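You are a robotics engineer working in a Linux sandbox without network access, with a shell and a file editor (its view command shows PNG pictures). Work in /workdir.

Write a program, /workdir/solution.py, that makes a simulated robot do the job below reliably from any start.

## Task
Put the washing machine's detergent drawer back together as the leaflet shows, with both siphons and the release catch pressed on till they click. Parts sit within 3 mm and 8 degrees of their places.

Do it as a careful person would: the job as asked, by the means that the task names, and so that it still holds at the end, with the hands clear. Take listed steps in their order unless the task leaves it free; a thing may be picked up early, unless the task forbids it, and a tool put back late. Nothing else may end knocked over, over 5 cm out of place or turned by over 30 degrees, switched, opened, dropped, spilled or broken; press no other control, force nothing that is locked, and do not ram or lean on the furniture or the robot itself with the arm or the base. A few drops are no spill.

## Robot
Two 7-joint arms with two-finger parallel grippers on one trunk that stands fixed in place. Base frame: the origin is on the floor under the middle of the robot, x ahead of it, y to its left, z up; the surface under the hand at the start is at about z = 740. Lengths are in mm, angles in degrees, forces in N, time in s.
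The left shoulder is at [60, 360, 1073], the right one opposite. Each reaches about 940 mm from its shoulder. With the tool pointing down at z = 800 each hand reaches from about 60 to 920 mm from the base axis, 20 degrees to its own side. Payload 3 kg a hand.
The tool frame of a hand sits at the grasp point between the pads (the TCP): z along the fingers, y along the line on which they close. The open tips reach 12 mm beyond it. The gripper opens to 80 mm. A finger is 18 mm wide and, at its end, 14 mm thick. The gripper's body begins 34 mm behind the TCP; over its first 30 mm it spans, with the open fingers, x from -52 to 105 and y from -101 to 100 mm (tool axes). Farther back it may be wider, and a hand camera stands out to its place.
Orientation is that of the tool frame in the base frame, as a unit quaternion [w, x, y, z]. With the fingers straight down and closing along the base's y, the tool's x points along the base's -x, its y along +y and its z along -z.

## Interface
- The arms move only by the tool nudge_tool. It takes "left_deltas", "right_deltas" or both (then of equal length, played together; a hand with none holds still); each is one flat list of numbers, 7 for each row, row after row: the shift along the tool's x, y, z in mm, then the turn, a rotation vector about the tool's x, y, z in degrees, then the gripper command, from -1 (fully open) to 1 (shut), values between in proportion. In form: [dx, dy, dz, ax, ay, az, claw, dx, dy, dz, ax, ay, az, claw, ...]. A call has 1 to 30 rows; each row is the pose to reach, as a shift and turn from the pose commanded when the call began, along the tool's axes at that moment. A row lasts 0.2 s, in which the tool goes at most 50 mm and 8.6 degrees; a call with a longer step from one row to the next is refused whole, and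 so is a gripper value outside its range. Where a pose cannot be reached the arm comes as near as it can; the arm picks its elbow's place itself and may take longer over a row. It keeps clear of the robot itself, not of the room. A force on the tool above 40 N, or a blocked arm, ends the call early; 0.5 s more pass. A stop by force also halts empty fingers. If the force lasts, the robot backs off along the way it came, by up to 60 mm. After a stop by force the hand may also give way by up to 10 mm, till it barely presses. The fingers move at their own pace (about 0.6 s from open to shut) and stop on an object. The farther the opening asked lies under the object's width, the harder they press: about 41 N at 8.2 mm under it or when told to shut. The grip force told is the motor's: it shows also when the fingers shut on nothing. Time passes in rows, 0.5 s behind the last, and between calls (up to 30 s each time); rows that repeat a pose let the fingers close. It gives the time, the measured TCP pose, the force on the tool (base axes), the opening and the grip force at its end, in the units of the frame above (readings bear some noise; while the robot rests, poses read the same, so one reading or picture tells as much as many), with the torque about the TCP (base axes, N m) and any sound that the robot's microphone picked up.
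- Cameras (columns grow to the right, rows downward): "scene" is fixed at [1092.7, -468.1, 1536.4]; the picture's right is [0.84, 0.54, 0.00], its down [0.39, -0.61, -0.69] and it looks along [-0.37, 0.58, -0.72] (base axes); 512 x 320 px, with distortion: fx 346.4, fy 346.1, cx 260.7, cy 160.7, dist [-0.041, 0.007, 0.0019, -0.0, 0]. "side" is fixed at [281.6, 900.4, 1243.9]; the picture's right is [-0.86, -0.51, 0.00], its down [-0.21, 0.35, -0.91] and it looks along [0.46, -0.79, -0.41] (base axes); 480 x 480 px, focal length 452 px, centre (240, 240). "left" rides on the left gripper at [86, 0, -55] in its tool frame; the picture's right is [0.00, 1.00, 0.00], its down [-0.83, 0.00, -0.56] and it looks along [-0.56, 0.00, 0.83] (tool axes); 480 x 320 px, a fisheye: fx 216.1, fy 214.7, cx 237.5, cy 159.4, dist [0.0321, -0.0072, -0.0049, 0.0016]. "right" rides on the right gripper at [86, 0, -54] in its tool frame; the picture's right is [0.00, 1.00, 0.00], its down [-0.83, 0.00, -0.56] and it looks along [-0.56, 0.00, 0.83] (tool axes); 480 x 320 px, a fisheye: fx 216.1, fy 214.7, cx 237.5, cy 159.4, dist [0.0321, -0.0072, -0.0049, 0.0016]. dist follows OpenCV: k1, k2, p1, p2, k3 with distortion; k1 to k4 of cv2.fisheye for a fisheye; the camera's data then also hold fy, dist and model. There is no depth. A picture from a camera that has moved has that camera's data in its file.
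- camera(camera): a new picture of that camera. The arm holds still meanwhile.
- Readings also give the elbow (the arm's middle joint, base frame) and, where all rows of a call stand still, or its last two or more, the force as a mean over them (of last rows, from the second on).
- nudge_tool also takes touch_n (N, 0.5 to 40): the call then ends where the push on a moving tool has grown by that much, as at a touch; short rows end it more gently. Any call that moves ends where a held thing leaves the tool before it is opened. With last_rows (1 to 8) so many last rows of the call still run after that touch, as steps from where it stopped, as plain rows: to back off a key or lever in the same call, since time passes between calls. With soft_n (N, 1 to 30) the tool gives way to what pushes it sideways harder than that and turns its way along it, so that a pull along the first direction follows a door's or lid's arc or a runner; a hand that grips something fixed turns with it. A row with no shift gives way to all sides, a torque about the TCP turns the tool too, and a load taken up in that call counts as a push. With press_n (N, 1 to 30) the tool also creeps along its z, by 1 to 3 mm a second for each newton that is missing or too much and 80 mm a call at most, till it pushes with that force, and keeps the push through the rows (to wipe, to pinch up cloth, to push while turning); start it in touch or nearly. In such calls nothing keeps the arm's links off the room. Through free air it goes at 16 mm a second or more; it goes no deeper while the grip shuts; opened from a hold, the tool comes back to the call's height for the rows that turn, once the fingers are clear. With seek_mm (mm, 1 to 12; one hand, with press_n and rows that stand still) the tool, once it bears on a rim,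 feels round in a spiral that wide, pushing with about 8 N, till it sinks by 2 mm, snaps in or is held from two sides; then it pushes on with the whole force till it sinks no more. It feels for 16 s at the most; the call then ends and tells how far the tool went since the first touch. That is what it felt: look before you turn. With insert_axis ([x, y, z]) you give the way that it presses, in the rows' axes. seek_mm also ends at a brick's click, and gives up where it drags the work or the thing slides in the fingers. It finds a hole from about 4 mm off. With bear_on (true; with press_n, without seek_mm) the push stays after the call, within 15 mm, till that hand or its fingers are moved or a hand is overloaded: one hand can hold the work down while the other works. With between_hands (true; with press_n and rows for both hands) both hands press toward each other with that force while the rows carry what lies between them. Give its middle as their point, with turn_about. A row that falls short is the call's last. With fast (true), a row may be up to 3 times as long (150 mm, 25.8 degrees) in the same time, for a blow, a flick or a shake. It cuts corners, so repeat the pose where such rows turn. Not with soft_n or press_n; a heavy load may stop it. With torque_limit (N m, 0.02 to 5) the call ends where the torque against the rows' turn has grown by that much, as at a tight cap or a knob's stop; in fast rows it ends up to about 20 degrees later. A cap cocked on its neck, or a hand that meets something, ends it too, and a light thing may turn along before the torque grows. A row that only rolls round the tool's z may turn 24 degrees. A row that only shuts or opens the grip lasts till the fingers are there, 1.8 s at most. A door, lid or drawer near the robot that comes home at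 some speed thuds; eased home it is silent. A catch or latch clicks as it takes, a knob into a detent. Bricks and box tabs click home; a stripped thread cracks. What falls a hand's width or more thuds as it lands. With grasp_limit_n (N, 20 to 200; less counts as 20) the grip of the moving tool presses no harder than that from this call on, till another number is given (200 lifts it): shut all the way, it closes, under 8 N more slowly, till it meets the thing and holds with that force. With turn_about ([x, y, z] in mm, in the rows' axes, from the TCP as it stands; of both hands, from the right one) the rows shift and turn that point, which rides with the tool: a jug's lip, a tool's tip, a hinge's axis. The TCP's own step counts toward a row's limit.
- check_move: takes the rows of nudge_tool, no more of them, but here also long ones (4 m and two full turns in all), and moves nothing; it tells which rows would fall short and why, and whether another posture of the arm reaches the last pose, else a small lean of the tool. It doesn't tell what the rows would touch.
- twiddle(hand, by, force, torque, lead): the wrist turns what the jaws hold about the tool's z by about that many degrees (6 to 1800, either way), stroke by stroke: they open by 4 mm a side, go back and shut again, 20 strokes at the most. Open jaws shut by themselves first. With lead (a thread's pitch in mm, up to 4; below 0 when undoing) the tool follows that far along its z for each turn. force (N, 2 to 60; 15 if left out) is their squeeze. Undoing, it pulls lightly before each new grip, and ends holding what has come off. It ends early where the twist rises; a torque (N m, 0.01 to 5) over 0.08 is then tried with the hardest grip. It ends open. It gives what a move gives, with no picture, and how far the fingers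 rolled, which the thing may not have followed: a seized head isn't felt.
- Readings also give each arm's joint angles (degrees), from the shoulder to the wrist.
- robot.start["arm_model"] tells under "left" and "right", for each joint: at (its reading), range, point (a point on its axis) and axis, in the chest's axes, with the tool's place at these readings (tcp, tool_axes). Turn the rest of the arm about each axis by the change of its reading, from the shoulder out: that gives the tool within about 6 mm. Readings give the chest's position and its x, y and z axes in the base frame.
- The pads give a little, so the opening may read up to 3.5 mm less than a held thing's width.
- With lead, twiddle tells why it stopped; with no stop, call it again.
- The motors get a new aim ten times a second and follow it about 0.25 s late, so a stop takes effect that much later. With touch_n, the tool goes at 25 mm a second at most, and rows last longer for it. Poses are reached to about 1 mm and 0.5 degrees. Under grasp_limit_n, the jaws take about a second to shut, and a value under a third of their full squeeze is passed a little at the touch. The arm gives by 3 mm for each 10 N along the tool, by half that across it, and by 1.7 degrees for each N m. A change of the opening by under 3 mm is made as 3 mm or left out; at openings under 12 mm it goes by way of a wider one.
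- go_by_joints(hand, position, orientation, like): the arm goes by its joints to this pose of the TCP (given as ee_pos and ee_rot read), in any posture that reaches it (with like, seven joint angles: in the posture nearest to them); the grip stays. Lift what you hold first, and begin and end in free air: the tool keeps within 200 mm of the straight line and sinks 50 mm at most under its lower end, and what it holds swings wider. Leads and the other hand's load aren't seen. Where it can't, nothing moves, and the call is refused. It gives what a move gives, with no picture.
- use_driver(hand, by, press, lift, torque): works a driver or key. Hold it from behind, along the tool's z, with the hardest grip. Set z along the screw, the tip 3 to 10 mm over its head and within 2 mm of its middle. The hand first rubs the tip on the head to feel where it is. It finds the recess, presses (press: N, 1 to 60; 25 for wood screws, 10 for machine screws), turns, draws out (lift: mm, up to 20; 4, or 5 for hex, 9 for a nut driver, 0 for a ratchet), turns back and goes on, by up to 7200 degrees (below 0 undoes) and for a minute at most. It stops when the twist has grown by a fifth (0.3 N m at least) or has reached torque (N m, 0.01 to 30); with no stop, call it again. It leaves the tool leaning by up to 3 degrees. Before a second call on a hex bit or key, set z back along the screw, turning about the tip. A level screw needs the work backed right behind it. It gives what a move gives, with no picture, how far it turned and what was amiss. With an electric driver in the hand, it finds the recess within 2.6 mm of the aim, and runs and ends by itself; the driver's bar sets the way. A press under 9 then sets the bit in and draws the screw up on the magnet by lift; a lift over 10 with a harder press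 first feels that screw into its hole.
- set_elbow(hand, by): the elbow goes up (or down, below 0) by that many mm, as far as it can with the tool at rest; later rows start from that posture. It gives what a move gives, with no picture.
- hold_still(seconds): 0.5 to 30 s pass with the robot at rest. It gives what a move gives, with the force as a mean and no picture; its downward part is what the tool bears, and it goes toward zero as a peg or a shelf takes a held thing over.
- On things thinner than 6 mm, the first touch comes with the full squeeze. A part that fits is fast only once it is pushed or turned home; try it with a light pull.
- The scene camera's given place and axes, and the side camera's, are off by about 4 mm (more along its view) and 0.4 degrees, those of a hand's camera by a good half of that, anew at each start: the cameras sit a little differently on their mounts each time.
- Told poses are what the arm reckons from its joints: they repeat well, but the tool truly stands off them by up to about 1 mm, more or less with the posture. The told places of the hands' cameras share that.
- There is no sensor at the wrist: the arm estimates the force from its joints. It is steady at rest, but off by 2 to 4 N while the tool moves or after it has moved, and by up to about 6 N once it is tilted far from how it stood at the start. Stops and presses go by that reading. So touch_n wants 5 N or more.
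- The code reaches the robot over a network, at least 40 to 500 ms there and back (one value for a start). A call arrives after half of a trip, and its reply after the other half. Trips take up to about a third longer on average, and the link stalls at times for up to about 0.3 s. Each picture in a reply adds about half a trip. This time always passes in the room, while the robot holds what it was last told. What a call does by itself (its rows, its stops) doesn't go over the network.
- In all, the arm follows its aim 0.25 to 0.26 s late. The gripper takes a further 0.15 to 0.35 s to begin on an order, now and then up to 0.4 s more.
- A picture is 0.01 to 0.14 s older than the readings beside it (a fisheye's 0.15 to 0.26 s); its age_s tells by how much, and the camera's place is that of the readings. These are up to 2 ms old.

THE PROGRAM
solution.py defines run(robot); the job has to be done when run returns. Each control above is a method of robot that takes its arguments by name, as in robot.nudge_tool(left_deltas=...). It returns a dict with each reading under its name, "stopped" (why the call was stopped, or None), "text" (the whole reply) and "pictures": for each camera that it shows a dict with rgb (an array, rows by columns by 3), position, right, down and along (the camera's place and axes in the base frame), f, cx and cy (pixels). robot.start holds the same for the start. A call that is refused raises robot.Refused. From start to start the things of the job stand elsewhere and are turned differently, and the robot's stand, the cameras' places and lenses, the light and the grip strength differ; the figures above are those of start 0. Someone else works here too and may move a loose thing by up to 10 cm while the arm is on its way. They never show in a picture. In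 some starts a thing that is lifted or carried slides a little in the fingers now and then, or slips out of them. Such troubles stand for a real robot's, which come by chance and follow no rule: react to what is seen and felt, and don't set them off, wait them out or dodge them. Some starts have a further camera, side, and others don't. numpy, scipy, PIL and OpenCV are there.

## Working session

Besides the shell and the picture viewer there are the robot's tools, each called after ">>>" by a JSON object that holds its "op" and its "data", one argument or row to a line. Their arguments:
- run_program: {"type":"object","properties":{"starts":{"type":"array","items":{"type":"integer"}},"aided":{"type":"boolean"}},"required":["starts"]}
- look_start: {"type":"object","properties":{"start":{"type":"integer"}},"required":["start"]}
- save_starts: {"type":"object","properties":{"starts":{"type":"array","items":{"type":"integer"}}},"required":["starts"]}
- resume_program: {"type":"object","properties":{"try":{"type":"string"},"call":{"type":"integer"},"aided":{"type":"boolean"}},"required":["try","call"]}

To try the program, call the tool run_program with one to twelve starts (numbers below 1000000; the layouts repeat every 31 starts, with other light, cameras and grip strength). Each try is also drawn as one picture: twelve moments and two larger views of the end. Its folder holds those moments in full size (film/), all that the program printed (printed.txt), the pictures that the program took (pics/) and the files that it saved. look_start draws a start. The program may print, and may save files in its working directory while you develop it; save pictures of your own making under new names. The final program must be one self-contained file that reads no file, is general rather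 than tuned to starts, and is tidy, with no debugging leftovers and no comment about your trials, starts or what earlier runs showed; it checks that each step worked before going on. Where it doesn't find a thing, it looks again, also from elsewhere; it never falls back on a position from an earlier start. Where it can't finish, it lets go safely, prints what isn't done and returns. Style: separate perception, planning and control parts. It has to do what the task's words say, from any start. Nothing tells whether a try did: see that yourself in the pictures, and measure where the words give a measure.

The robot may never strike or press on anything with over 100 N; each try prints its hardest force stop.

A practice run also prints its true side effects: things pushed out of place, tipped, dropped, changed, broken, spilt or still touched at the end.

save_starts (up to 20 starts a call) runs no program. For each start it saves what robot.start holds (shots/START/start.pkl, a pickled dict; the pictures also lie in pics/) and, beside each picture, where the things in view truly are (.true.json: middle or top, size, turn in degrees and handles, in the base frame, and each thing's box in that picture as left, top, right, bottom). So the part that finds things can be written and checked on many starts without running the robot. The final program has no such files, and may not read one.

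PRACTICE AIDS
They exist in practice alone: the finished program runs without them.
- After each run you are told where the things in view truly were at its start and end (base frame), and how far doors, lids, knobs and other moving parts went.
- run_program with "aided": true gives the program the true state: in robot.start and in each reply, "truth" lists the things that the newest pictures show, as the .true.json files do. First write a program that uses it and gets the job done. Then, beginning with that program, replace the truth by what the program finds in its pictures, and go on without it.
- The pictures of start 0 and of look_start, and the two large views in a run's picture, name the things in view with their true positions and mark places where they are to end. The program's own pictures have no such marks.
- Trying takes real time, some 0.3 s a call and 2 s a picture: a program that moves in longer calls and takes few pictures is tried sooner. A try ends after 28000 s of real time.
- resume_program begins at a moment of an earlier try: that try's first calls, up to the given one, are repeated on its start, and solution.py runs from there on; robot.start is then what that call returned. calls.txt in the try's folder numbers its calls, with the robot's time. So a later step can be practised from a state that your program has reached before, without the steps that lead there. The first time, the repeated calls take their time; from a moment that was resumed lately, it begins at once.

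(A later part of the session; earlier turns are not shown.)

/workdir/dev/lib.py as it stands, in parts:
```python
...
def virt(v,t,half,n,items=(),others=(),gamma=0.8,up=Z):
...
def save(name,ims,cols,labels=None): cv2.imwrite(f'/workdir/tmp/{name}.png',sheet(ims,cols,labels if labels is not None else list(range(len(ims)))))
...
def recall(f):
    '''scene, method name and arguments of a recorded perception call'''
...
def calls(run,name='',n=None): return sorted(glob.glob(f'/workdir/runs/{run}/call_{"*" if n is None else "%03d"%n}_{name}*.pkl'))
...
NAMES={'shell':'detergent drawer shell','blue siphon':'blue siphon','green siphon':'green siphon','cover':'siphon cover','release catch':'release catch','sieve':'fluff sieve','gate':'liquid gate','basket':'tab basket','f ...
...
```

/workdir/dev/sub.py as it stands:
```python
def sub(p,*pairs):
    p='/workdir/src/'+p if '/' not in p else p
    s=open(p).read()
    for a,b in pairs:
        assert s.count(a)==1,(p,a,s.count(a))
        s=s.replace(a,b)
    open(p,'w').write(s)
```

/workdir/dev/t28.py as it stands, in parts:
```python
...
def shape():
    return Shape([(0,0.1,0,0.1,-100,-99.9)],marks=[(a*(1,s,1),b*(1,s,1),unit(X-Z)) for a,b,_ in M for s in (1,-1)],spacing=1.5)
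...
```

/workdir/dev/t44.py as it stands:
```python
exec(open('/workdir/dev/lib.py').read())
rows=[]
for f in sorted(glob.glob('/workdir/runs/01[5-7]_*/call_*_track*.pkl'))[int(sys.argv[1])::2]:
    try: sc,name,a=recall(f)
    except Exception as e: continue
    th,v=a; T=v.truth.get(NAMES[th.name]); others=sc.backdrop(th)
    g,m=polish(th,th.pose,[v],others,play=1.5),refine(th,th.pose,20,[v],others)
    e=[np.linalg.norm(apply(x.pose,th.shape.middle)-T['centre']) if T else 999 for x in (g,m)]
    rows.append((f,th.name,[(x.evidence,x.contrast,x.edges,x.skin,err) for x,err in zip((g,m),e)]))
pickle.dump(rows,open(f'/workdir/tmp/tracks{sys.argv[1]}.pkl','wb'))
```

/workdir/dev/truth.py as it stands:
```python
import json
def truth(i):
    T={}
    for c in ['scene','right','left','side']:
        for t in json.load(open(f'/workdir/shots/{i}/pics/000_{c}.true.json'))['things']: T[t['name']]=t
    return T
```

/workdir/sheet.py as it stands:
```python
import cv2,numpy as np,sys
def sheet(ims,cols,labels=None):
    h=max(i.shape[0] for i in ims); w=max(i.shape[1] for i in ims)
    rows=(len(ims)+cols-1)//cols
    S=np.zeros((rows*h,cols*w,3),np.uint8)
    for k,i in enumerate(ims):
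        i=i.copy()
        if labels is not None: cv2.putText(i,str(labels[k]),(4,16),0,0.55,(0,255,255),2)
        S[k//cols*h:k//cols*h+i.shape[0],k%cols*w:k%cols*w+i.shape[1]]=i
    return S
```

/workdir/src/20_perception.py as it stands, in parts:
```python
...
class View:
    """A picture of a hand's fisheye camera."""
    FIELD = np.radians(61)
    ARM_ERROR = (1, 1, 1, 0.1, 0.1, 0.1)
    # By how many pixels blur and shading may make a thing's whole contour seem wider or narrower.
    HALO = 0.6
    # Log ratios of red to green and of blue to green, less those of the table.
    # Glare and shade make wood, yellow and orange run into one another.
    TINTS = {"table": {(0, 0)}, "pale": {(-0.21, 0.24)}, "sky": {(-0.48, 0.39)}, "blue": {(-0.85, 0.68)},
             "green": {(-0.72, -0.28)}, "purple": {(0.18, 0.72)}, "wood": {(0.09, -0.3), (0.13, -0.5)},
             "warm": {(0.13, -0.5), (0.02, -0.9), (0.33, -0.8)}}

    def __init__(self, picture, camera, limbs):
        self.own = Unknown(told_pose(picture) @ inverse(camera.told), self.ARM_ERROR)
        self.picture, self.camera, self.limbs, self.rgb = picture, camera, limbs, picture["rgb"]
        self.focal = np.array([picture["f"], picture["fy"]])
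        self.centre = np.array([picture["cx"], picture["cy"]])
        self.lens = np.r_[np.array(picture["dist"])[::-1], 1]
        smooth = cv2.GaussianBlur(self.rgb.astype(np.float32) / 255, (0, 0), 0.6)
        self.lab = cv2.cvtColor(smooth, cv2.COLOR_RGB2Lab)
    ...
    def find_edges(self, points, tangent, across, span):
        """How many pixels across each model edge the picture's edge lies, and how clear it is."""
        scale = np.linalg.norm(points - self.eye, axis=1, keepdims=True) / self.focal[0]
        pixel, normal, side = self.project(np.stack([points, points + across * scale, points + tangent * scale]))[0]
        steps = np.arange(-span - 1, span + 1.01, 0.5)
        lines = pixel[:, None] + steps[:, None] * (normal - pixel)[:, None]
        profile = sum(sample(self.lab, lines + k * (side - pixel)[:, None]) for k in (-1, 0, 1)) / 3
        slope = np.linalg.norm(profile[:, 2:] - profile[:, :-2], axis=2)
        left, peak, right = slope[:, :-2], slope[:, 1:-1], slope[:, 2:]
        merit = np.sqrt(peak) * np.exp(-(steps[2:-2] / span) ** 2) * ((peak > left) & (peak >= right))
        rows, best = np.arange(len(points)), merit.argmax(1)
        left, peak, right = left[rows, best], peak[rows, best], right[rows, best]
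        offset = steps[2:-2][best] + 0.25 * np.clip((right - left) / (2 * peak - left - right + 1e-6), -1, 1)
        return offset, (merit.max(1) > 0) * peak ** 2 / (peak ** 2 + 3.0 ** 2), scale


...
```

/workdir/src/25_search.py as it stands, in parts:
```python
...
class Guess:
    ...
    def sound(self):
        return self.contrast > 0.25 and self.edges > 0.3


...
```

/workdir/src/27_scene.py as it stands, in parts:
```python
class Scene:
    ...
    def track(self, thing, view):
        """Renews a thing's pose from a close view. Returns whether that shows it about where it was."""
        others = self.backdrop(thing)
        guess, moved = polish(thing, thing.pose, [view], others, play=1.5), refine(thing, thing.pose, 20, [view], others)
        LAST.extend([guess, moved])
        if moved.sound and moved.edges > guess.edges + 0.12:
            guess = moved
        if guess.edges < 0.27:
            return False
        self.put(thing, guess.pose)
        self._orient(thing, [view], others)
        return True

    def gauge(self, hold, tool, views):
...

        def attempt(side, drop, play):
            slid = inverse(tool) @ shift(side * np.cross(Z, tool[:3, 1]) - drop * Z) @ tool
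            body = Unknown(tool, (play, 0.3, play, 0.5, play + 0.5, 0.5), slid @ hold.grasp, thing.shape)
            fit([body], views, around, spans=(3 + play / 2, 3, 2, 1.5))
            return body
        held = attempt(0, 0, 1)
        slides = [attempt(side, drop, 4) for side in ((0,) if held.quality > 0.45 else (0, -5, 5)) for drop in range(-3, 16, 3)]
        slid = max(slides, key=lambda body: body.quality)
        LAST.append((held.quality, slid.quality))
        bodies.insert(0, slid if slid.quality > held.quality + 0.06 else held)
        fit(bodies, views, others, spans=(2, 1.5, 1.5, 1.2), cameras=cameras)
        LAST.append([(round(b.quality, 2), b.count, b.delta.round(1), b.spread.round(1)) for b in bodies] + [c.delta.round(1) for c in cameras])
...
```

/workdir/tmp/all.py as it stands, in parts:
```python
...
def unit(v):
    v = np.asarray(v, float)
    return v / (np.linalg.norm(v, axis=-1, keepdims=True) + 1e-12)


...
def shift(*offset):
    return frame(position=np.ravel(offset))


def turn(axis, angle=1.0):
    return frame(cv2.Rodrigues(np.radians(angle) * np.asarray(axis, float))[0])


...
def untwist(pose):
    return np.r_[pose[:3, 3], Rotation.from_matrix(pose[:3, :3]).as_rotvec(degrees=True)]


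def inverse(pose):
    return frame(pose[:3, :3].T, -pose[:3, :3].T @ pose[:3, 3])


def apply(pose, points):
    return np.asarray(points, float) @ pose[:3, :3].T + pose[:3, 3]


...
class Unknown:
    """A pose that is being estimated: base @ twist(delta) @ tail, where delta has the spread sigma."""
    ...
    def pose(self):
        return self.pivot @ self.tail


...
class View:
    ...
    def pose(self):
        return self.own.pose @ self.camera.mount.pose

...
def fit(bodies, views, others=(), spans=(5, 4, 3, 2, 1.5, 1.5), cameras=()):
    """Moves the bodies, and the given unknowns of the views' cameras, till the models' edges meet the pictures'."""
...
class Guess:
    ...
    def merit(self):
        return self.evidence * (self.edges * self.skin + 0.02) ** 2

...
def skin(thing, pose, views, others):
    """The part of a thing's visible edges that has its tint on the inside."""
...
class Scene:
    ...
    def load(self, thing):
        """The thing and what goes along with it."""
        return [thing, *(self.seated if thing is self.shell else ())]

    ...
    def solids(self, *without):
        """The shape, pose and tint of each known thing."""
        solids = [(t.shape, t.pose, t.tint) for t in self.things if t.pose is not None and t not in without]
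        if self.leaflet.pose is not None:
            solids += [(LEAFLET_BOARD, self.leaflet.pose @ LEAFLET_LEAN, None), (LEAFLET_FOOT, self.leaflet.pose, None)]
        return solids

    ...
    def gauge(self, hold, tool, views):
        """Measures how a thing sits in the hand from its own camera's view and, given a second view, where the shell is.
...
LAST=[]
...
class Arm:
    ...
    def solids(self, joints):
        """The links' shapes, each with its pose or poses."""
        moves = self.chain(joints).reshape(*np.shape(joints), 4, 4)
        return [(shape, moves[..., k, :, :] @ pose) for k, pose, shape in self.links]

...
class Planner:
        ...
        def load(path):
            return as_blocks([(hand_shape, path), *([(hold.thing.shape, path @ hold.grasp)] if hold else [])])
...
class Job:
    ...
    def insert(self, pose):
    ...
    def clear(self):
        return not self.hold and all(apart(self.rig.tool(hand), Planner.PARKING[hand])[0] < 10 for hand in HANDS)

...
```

View /workdir/tmp/a.png

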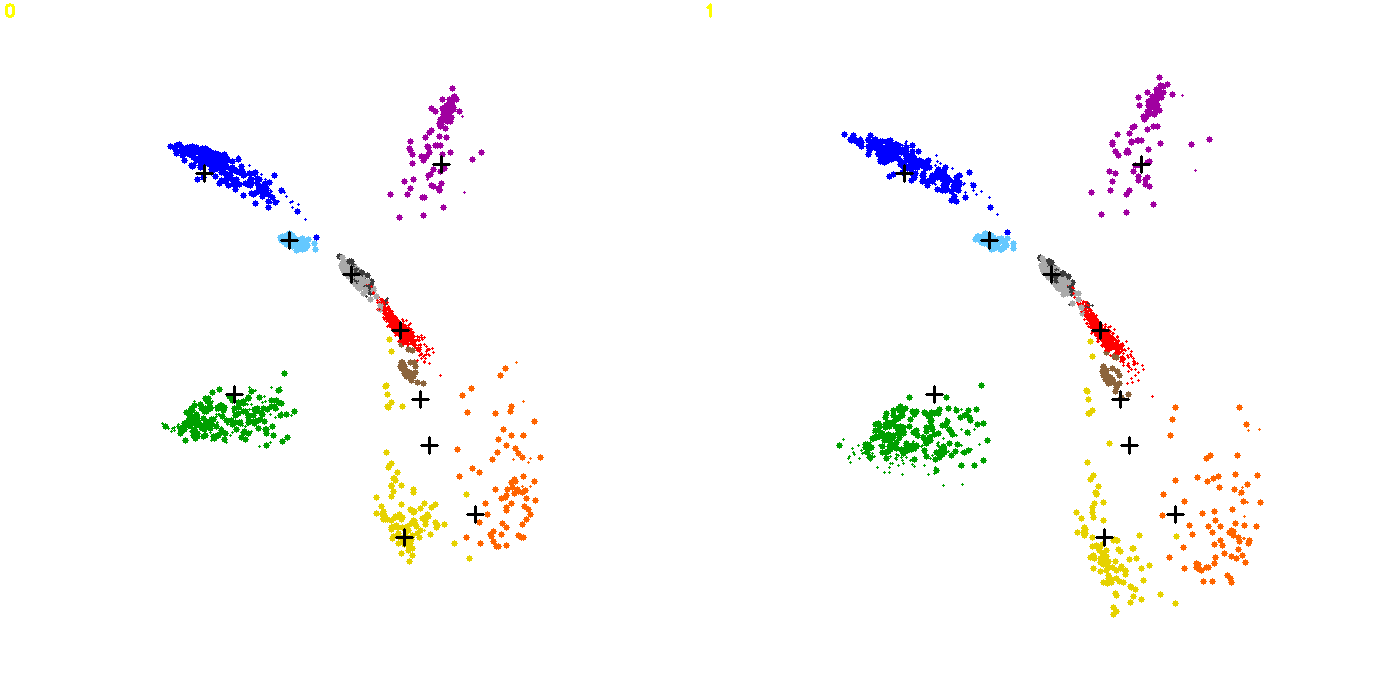

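```bash
cd /workdir && cat > tmp/ed.py <<'EOF'
exec(open('dev/sub.py').read())
sub('20_perception.py',
('''    # Glare and shade make wood, yellow and orange run into one another.
    TINTS = {"table": {(0, 0)}, "pale": {(-0.21, 0.24)}, "sky": {(-0.48, 0.39)}, "blue": {(-0.85, 0.68)},
             "green": {(-0.72, -0.28)}, "purple": {(0.18, 0.72)}, "wood": {(0.09, -0.3), (0.13, -0.5)},
             "warm": {(0.13, -0.5), (0.02, -0.9), (0.33, -0.8)}}
''','''    # Glare and shade make the two blues, and wood, yellow and orange, run into one another.
    TINTS = {"table": {(0, 0)}, "pale": {(-0.21, 0.24)}, "green": {(-0.72, -0.28)}, "purple": {(0.18, 0.72)},
             "sky": {(-0.48, 0.39), (-0.53, 0.56)}, "blue": {(-0.53, 0.56), (-0.85, 0.72)},
             "wood": {(0.09, -0.3), (0.13, -0.5), (-0.08, -0.38)},
             "warm": {(0.13, -0.5), (-0.08, -0.38), (0.38, -0.32), (0.02, -0.9), (0.33, -0.8)}}
'''))
EOF
python tmp/ed.py; cp tmp/tracks0.pkl tmp/tracks0_old.pkl; cp tmp/tracks1.pkl tmp/tracks1_old.pkl; (python dev/t44.py 0 & python dev/t44.py 1; wait) 2>&1 | tail -5
cat > tmp/s.py <<'EOF'
import pickle,numpy as np
np.set_printoptions(suppress=True,precision=2,linewidth=170)
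R=pickle.load(open('tmp/tracks0.pkl','rb'))+pickle.load(open('tmp/tracks1.pkl','rb'))
for name in sorted({r[1] for r in R}):
    A=np.array([r[2][0] for r in R if r[1]==name]); ok=A[:,4]<4
    print(name,ok.sum(),(~ok).sum(),'c',np.percentile(A[ok,1],[0,2,50]),'e',np.percentile(A[ok,2],[0,2,50]),'skin',np.percentile(A[ok,3],[0,2,10,50]))
for r in R:
    g,m=r[2]
    if g[4]<4 and g[3]<0.3: print(r[0][17:38],r[1],np.array(g))
EOF
python tmp/s.py; cat dev/t10.py
```

```text
basket 107 9 c [0.22 0.44 0.85] e [0.45 0.49 0.66] skin [0.16 0.46 0.76 0.96]
block 32 2 c [0.16 0.29 0.6 ] e [0.45 0.47 0.62] skin [0.29 0.3  0.41 0.52]
blue siphon 232 8 c [0.   0.   0.82] e [0.37 0.4  0.63] skin [0.31 0.59 0.73 0.94]
cover 105 0 c [0.73 0.76 0.9 ] e [0.24 0.34 0.65] skin [0.64 0.74 0.84 0.95]
front panel 119 15 c [-0.09  0.31  0.76] e [0.27 0.29 0.48] skin [0.19 0.56 0.74 0.87]
gate 112 26 c [0.03 0.11 0.9 ] e [0.14 0.23 0.56] skin [0.19 0.43 0.67 0.93]
green siphon 275 2 c [0.   0.   0.83] e [0.26 0.41 0.6 ] skin [0.51 0.62 0.76 0.96]
release catch 89 21 c [0.   0.17 0.86] e [0.27 0.33 0.57] skin [0.35 0.6  0.71 0.94]
shell 98 4 c [0.25 0.32 0.79] e [0.39 0.5  0.7 ] skin [0.45 0.51 0.7  0.85]
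sieve 89 9 c [0.19 0.4  0.78] e [0.16 0.16 0.51] skin [0.34 0.42 0.64 0.81]
_start77/call_199_tra front panel [-68.79  -0.09   0.29   0.19   0.89]
_start80/call_105_tra block [-823.02    0.16    0.7     0.29    1.66]
_start83/call_038_tra basket [-369.64    0.22    0.55    0.16    2.27]
_start80/call_114_tra gate [150.38   0.51   0.29   0.19   2.41]
_start83/call_074_tra basket [-259.35    0.28    0.53    0.22    1.59]
exec(open('/workdir/dev/lib.py').read())
import time
for a in sys.argv[1:]:
    a=os.path.basename(a); m=newmounts(); V=[snap(a,n,m) for n in range(10)]; T={}
    for v in V: T.update({t['name']:t for t in v.data.get('truth',[])})
    T=T or truth(int(a.split('start')[1])%31)
    sc=Scene(); t0=time.time(); LAST.clear(); sc.chart(V); E=[]; q={}
    for th in sc.things:
        if th.pose is None: print('NONE',th.name)
        elif NAMES[th.name] in T:
            E.append(th.middle-T[NAMES[th.name]]['centre'])
            if np.abs(E[-1]).max()>4: print('OFF',th.name,E[-1])
    E=np.array(E); print(a,f'{time.time()-t0:.0f}s',[round(x[0],2) for x in LAST[:2]],'max',np.abs(E).max(0),' '.join(f'{g.contrast:.2f}/{g.edges:.2f}' for g in LAST[2:] if g))
```

```bash
cd /workdir && cat > tmp/ed.py <<'EOF'
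exec(open('dev/sub.py').read())
sub('20_perception.py',
('''        return offset, (merit.max(1) > 0) * peak ** 2 / (peak ** 2 + 3.0 ** 2), scale
''','''        faint = (profile[..., 0].mean(1) / 14).clip(1.3, 3)
        return offset, (merit.max(1) > 0) * peak ** 2 / (peak ** 2 + faint ** 2), scale
'''))
EOF
python tmp/ed.py; cp tmp/tracks0.pkl tmp/tracks0_old.pkl; cp tmp/tracks1.pkl tmp/tracks1_old.pkl; (python dev/t44.py 0 & python dev/t44.py 1; wait) 2>&1 | tail -5
cat > tmp/s.py <<'EOF'
import pickle,numpy as np
np.set_printoptions(suppress=True,precision=2,linewidth=170)
for tag in ('_old',''):
    R=pickle.load(open(f'tmp/tracks0{tag}.pkl','rb'))+pickle.load(open(f'tmp/tracks1{tag}.pkl','rb'))
    A=np.array([r[2][0] for r in R]); M=np.array([r[2][1] for r in R]); ok=A[:,4]<3; bad=np.vstack([A[(A[:,4]>8)&(A[:,4]<900)],M[(M[:,4]>8)&(M[:,4]<900)]])
    print(tag,'right',np.percentile(A[ok,2],[0,0.5,1,2,5,50]),'err',A[ok,4].mean(),'wrong',len(bad),np.percentile(bad[:,2],[50,75,90,95]))
    print([round(r[2][0][2],2) for r in R if 'start89' in r[0] and r[1]=='sieve'])
EOF
python tmp/s.py
```

```text
_old right [0.14 0.19 0.27 0.33 0.39 0.6 ] err 1.2431479463276907 wrong 223 [0.19 0.3  0.38 0.43]
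[np.float64(0.45), np.float64(0.44), np.float64(0.16), np.float64(0.2), np.float64(0.16), np.float64(0.17), np.float64(0.51), np.float64(0.38), np.float64(0.37), np.float64(0.16), np.float64(0.19), np.float64(0.19)]
 right [0.22 0.32 0.35 0.38 0.44 0.65] err 1.254657378579285 wrong 220 [0.22 0.33 0.44 0.49]
[np.float64(0.57), np.float64(0.46), np.float64(0.38), np.float64(0.46), np.float64(0.38), np.float64(0.41), np.float64(0.55), np.float64(0.38), np.float64(0.5), np.float64(0.38), np.float64(0.43), np.float64(0.4)]
```

```bash
cd /workdir && cat > dev/t47.py <<'EOF'
exec(open('/workdir/dev/lib.py').read())
rows=[]
for f in sorted(glob.glob('/workdir/runs/01[5-7]_*/call_*_gauge*.pkl'))[int(sys.argv[1])::2]:
    try: sc,name,a=recall(f)
    except Exception as e: continue
    hold,tool,views=a; th=hold.thing; T=views[-1].truth.get(NAMES[th.name]) or views[0].truth.get(NAMES[th.name]); LAST.clear()
    before=tool@hold.grasp; r=sc.gauge(*a); q=next(x for x in LAST if isinstance(x,list))[0][0]
    if T: rows.append((f,th.name,len(views),bool(r),q,skin(th,th.pose,views,sc.solids(th)),np.linalg.norm(th.middle-T['centre']),np.linalg.norm(apply(before,th.shape.middle)-T['centre']),th.pose))
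pickle.dump(rows,open(f'/workdir/tmp/gauges{sys.argv[2]}{sys.argv[1]}.pkl','wb'))
EOF
ls runs/01[5-7]_*/call_*_gauge*.pkl | wc -l; time (python dev/t47.py 0 a & python dev/t47.py 1 a; wait) 2>&1 | tail -5
cat > dev/t48.py <<'EOF'
import pickle,numpy as np,sys
np.set_printoptions(suppress=True,precision=2,linewidth=170)
R=sorted(pickle.load(open(f'tmp/gauges{sys.argv[1]}0.pkl','rb'))+pickle.load(open(f'tmp/gauges{sys.argv[1]}1.pkl','rb')),key=lambda r:r[0])
E=np.array([r[6] for r in R]); print(len(R),'median',np.median(E),'over 3:',(E>3).sum(),'rejected',sum(not r[3] for r in R))
for name in sorted({r[1] for r in R}):
    A=np.array([r[4:7] for r in R if r[1]==name and r[6]<3]); print(name,len(A),'q',np.percentile(A[:,0],[0,3,50]),'skin',np.percentile(A[:,1],[0,3,50]),'err',A[:,2].mean().round(2))
for r in R:
    if r[6]>3.2 or not r[3]: print(r[0][23:35],r[1],r[2],r[3],np.array(r[4:8]))
EOF
python dev/t48.py a
```

```text
463
463 median 1.2654878787019601 over 3: 34 rejected 2
basket 48 q [0.53 0.53 0.66] skin [0.54 0.6  0.81] err 1.46
blue siphon 64 q [0.43 0.49 0.57] skin [0.35 0.5  0.83] err 1.38
cover 46 q [0.32 0.36 0.56] skin [0.33 0.39 0.69] err 1.0
front panel 54 q [0.34 0.35 0.49] skin [0.47 0.5  0.7 ] err 1.42
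gate 36 q [0.49 0.5  0.67] skin [0.47 0.51 0.78] err 1.0
green siphon 75 q [0.42 0.46 0.61] skin [0.51 0.6  0.94] err 1.41
release catch 45 q [0.4  0.41 0.53] skin [0.66 0.68 0.83] err 1.57
shell 23 q [0.58 0.59 0.7 ] skin [0.43 0.47 0.83] err 1.01
sieve 38 q [0.39 0.44 0.61] skin [0.42 0.5  0.79] err 0.96
75/call_030_ blue siphon 1 True [0.52 1.   4.14 4.17]
77/call_216_ front panel 1 True [ 0.36  0.89 13.15  4.55]
77/call_222_ front panel 1 True [ 0.35  0.89 13.65  5.03]
80/call_068_ green siphon 1 True [0.5  1.   7.66 1.41]
81/call_131_ front panel 2 True [0.45 0.64 3.66 1.89]
83/call_020_ blue siphon 1 True [0.55 0.84 3.94 3.84]
83/call_029_ blue siphon 2 True [0.57 0.62 5.11 0.16]
83/call_031_ blue siphon 2 True [0.44 0.6  4.36 4.33]
83/call_077_ release catch 1 True [0.85 0.91 3.48 3.48]
84/call_209_ gate 2 True [0.62 0.83 8.21 0.99]
84/call_211_ gate 2 True [0.65 0.91 6.48 6.43]
85/call_045_ green siphon 1 True [ 0.49  1.   12.6   1.67]
85/call_197_ gate 2 True [ 0.4   0.6  11.35 11.78]
85/call_199_ gate 2 True [0.46 0.69 4.62 4.95]
87/call_088_ release catch 1 True [0.37 0.99 5.05 4.44]
87/call_122_ gate 1 True [0.63 0.77 3.84 3.63]
91/call_070_ cover 1 True [0.39 0.93 6.69 1.37]
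91/call_072_ cover 2 True [ 0.33  0.54 14.21  3.42]
91/call_074_ cover 2 True [ 0.28  0.51 18.71 13.72]
91/call_078_ cover 2 True [ 0.28  0.46 23.49 14.07]
91/call_082_ cover 2 False [ 0.25  0.54 13.6  13.6 ]
91/call_086_ cover 2 True [ 0.26  0.55 23.11 15.44]
91/call_090_ cover 2 False [ 0.23  0.55 15.42 15.42]
94/call_122_ sieve 2 True [ 0.38  0.07 64.94 65.43]
94/call_124_ sieve 2 True [ 0.34  0.13 55.79 55.95]
97/call_086_ release catch 2 True [ 0.43  0.69 11.71  8.51]
97/call_088_ release catch 2 True [ 0.36  0.57 15.85 15.57]
97/call_105_ release catch 1 True [ 0.26  0.5  12.78  1.79]
97/call_168_ front panel 1 True [0.48 0.82 4.36 1.28]
real	2m2.537s
user	3m59.140s
sys	0m1.949s
```

```bash
cd /workdir && cat > dev/vg.py <<'EOF'
exec(open('/workdir/dev/lib.py').read())
ims=[];lab=[]
for s in sys.argv[1:]:
    st,n=s.split('/'); run=os.path.basename(glob.glob(f'/workdir/runs/*_start{st}')[-1])
    f=calls(run,'gauge',int(n))[0]; sc,name,a=recall(f); hold,tool,views=a; th=hold.thing; b=tool@hold.grasp; LAST.clear()
    r=sc.gauge(*a); print(s,r,np.array(LAST[0]),th.middle-views[-1].truth[NAMES[th.name]]['centre'],untwist(inverse(tool)@th.pose@inverse(b)@tool))
    for v in views:
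        ims.append(virt(v,th.middle,th.shape.radius+14,250,[(th.shape,th.pose)],v.limbs)); lab.append(f'{st} {v.n}')
save('a',ims,6,lab)
EOF
python dev/vg.py 80/68 85/45 83/29 84/209 91/70 97/105 97/168 77/216 97/86 81/131 85/197 91/72
```

```text
80/68 True [0.47 0.53] [ 0.66  0.98 -7.57] [-4.69 -0.19  3.98  0.09 -1.4   0.06]
85/45 True [0.42 0.52] [ -2.38   0.17 -12.37] [-8.49 -0.    7.22 -0.1   1.92 -0.05]
83/29 True [0.53 0.6 ] [-3.1  -0.69  4.  ] [ 2.96 -0.16 -4.08  0.13  1.01 -0.  ]
84/209 True [0.53 0.62] [ 0.27 -0.82 -8.16] [-7.5  -0.03  4.51  0.06 -0.13 -0.1 ]
91/70 True [0.35 0.42] [-0.23 -5.3   4.08] [-4.45 -0.16  2.03  0.05 -0.92  0.14]
97/105 True [0.19 0.27] [  1.16   3.63 -12.2 ] [13.04  0.71 -0.42  0.02 -0.25  0.16]
97/168 True [0.33 0.46] [ 1.53 -0.15  4.08] [ 2.7   0.   -2.43  0.27  0.08 -0.14]
77/216 True [0.25 0.36] [ -2.48   3.03 -12.55] [-2.74  0.01  9.34  0.16 -0.72 -0.1 ]
97/86 True [0.29 0.43] [-8.14 -0.82 -8.39] [-5.1  -0.05  1.1   0.08 -4.65 -0.02]
81/131 True [0.3  0.45] [-0.12  3.57 -0.82] [-2.44 -0.36  2.66  0.24 -1.97  0.3 ]
85/197 True [0.41 0.42] [-2.2   5.29 -9.8 ] [ 0.71  0.3   0.04 -0.31  0.35  0.38]
91/72 True [0.25 0.33] [ -8.5    1.05 -11.34] [ 6.58  0.04 12.04 -0.2  -5.49 -0.07]
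```

View /workdir/tmp/a.png

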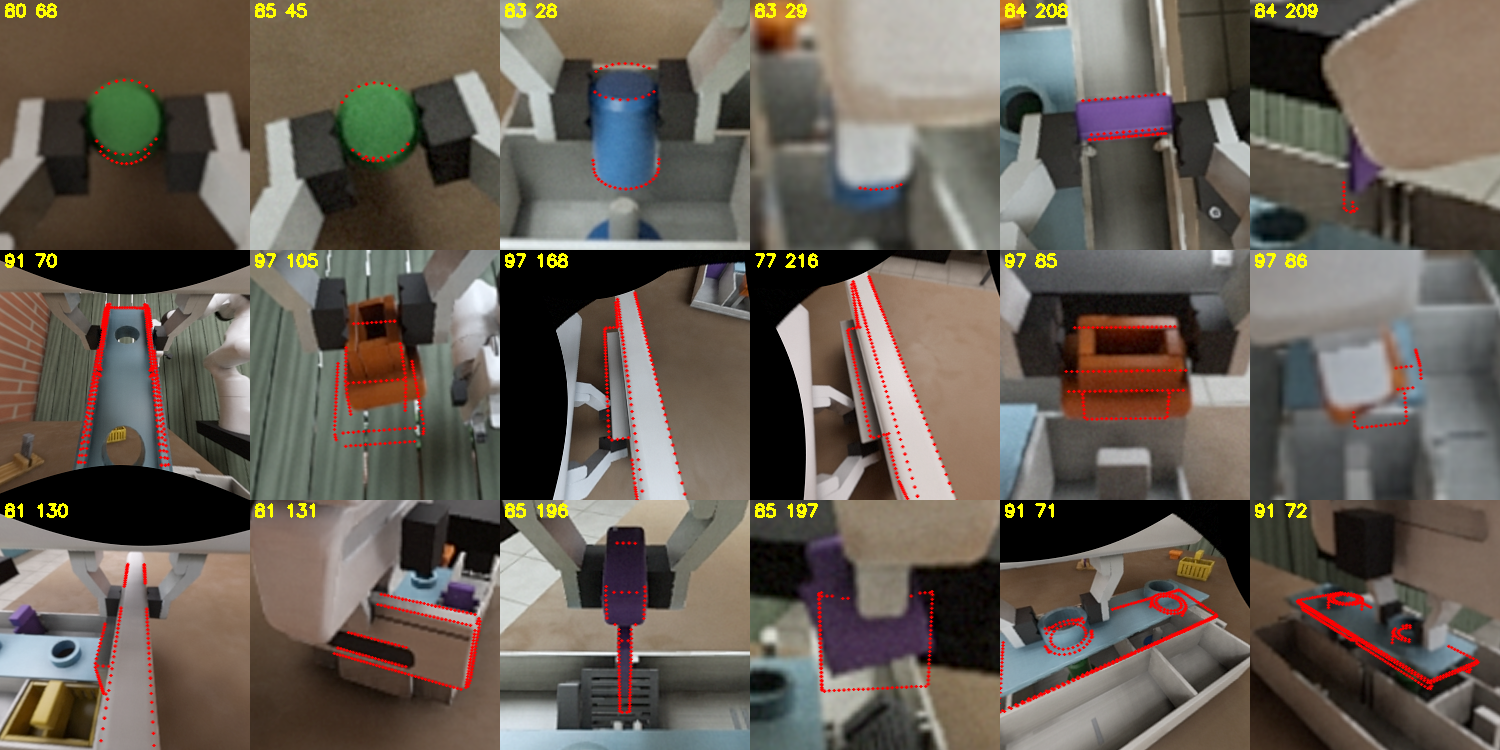

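```bash
cd /workdir && cat > tmp/ed.py <<'EOF'
exec(open('dev/sub.py').read())
sub('27_scene.py',
('''        def attempt(side, drop, play):
            slid = inverse(tool) @ shift(side * np.cross(Z, tool[:3, 1]) - drop * Z) @ tool
            body = Unknown(tool, (play, 0.3, play, 0.5, play + 0.5, 0.5), slid @ hold.grasp, thing.shape)
            fit([body], views, around, spans=(3 + play / 2, 3, 2, 1.5))
            return body
        held = attempt(0, 0, 1)
        slides = [attempt(side, drop, 4) for side in ((0,) if held.quality > 0.45 else (0, -5, 5)) for drop in range(-3, 16, 3)]
        slid = max(slides, key=lambda body: body.quality)
        LAST.append((held.quality, slid.quality))
        bodies.insert(0, slid if slid.quality > held.quality + 0.06 else held)
''','''        def attempt(side, drop, swing, sigma=(4, 0.3, 4, 2, 4.5, 2), spans=(6, 5, 4, 3, 2, 1.5)):
            slid = inverse(tool) @ shift(side * np.cross(Z, tool[:3, 1]) - drop * Z) @ tool @ turn(Y, swing)
            body = Unknown(tool, sigma, slid @ hold.grasp, thing.shape)
            fit([body], views, around, spans)
            return body.quality * (0.4 + 0.6 * skin(thing, body.pose, views, around)), body
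        merit, held = attempt(0, 0, 0, (1, 0.3, 1, 0.5, 1.5, 0.5), (3.5, 3, 2, 1.5))
        starts = [(0, 0)] if merit > 0.42 else [(0, 0), (-5, 0), (5, 0), (0, -12), (0, 12)]
        best, slid = max((attempt(side, drop, swing) for side, swing in starts for drop in range(-3, 16, 3)), key=lambda pair: pair[0])
        LAST.append((merit, best, held.count))
        bodies.insert(0, slid if best > merit + 0.03 + 0.7 / np.sqrt(held.count + 5) else held)
'''),
('''        if guess.edges < 0.27:
            return False
''','''        if guess.edges < 0.29 or guess.skin < 0.13:
            return False
'''))
sub('25_search.py',('''        return self.contrast > 0.25 and self.edges > 0.3
''','''        return self.contrast > 0.25 and self.edges > 0.31 and self.skin > 0.2
'''))
EOF
python tmp/ed.py; time (python dev/t47.py 0 b & python dev/t47.py 1 b; wait) 2>&1 | tail -5; python dev/t48.py b
```

```text
463 median 1.2580699787919585 over 3: 25 rejected 1
basket 48 q [0.53 0.53 0.66] skin [0.54 0.6  0.81] err 1.46
blue siphon 67 q [0.43 0.49 0.57] skin [0.35 0.51 0.83] err 1.37
cover 47 q [0.33 0.39 0.56] skin [0.33 0.39 0.69] err 1.05
front panel 57 q [0.34 0.36 0.49] skin [0.47 0.5  0.73] err 1.45
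gate 38 q [0.49 0.5  0.67] skin [0.47 0.52 0.78] err 1.02
green siphon 76 q [0.42 0.46 0.6 ] skin [0.51 0.61 0.95] err 1.4
release catch 46 q [0.4  0.43 0.53] skin [0.66 0.68 0.83] err 1.54
shell 23 q [0.58 0.59 0.7 ] skin [0.43 0.47 0.83] err 1.01
sieve 36 q [0.39 0.44 0.61] skin [0.5  0.52 0.8 ] err 0.96
75/call_030_ blue siphon 1 True [0.52 1.   4.14 4.17]
81/call_131_ front panel 2 True [0.46 0.64 3.57 1.89]
82/call_091_ sieve 2 True [0.63 0.45 6.88 6.6 ]
83/call_020_ blue siphon 1 True [0.55 0.84 3.94 3.84]
83/call_077_ release catch 1 True [0.85 0.91 3.48 3.48]
84/call_211_ gate 2 True [0.65 0.91 6.48 6.43]
85/call_045_ green siphon 1 True [0.52 0.98 7.88 1.67]
85/call_197_ gate 2 True [ 0.55  0.72  4.49 11.78]
87/call_088_ release catch 1 True [0.4  0.97 5.38 4.44]
87/call_122_ gate 1 True [0.74 0.92 4.97 3.63]
91/call_070_ cover 1 True [0.39 0.93 6.53 1.37]
91/call_074_ cover 2 True [ 0.34  0.57 17.4  13.72]
91/call_078_ cover 2 False [ 0.25  0.52 14.07 14.07]
91/call_082_ cover 2 True [ 0.3   0.43 22.26 13.6 ]
91/call_086_ cover 2 True [ 0.29  0.58 22.62 15.44]
91/call_090_ cover 2 True [ 0.27  0.59 23.08 15.42]
94/call_122_ sieve 2 True [ 0.38  0.07 64.94 65.43]
94/call_124_ sieve 2 True [ 0.34  0.13 55.79 55.95]
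96/call_280_ front panel 1 True [ 0.54  0.88 13.72  1.04]
97/call_086_ release catch 2 True [0.4  0.79 3.64 8.51]
97/call_088_ release catch 2 True [ 0.36  0.57 15.85 15.57]
real	3m28.892s
user	6m47.541s
sys	0m1.852s
```

```bash
cd /workdir && python dev/vg.py 82/91 96/280 85/45 81/131
```

```text
82/91 True [  0.43   0.5  201.  ] [-0.32  0.58  6.84] [ 0.24  0.04 -0.28  0.13 -0.35  0.12]
96/280 True [  0.47   0.59 168.  ] [ -1.38   1.09 -13.61] [ 0.4  -6.8  10.69  1.44 -0.47  0.  ]
85/45 True [ 0.42  0.58 26.  ] [-3.99  0.17 -6.79] [-5.38 -0.    4.65 -0.32 12.06 -0.1 ]
81/131 True [  0.23   0.35 286.  ] [ 0.1   3.49 -0.73] [-2.39 -0.41  2.53  0.59 -1.78  0.58]
```

View /workdir/tmp/a.png

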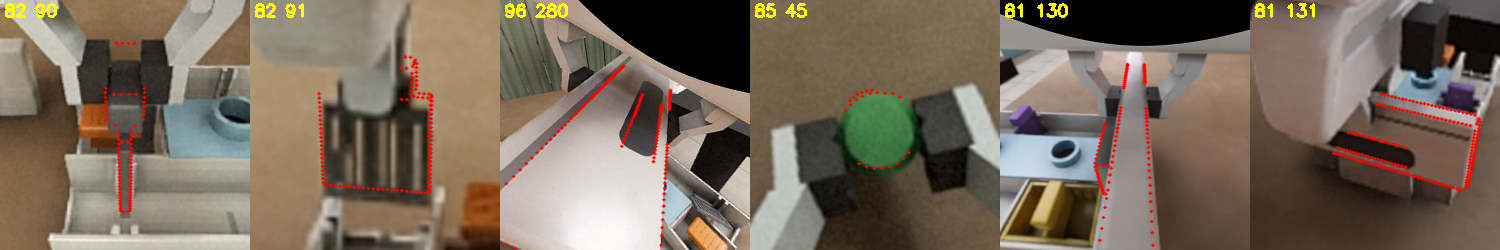

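```bash
cd /workdir && cat > tmp/ed.py <<'EOF'
exec(open('dev/sub.py').read())
sub('27_scene.py',
('''            slid = inverse(tool) @ shift(side * np.cross(Z, tool[:3, 1]) - drop * Z) @ tool @ turn(Y, swing)
''','''            down = unit(0.01 * Z - tool[2, :3] * (1, 0, 1))
            slid = shift(side * np.cross(Y, down) + drop * down) @ turn(Y, swing)
'''),
('''best > merit + 0.03 + 0.7 / np.sqrt(held.count + 5) else held''','''best > merit + 0.02 + 1 / len(views) / np.sqrt(held.count + 5) else held'''))
EOF
python tmp/ed.py; time (python dev/t47.py 0 c & python dev/t47.py 1 c; wait) 2>&1 | tail -5; python dev/t48.py c | grep -v " q \["
```

```text
463 median 1.2530493207139157 over 3: 24 rejected 0
75/call_030_ blue siphon 1 True [0.52 1.   4.14 4.17]
81/call_131_ front panel 2 True [0.45 0.64 3.58 1.89]
83/call_020_ blue siphon 1 True [0.55 0.84 3.94 3.84]
83/call_077_ release catch 1 True [0.85 0.91 3.48 3.48]
84/call_211_ gate 2 True [0.65 0.91 6.48 6.43]
85/call_197_ gate 2 True [ 0.55  0.72  4.48 11.78]
87/call_088_ release catch 1 True [0.39 0.91 4.36 4.44]
87/call_122_ gate 1 True [0.58 0.75 3.61 3.63]
90/call_079_ sieve 1 True [0.56 0.75 3.51 3.2 ]
91/call_074_ cover 2 True [ 0.34  0.57 17.4  13.72]
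91/call_078_ cover 2 True [ 0.26  0.52 22.35 14.07]
91/call_082_ cover 2 True [ 0.3   0.43 22.27 13.6 ]
91/call_086_ cover 2 True [ 0.29  0.58 22.62 15.44]
91/call_090_ cover 2 True [ 0.27  0.59 23.09 15.42]
93/call_065_ cover 2 True [0.36 0.57 3.9  5.84]
94/call_122_ sieve 2 True [ 0.55  0.03 64.68 65.43]
94/call_124_ sieve 2 True [ 0.53  0.08 55.94 55.95]
97/call_086_ release catch 2 True [ 0.44  0.69 11.74  8.51]
97/call_088_ release catch 2 True [ 0.36  0.57 15.85 15.57]
real	3m37.656s
user	7m5.195s
sys	0m1.684s
```

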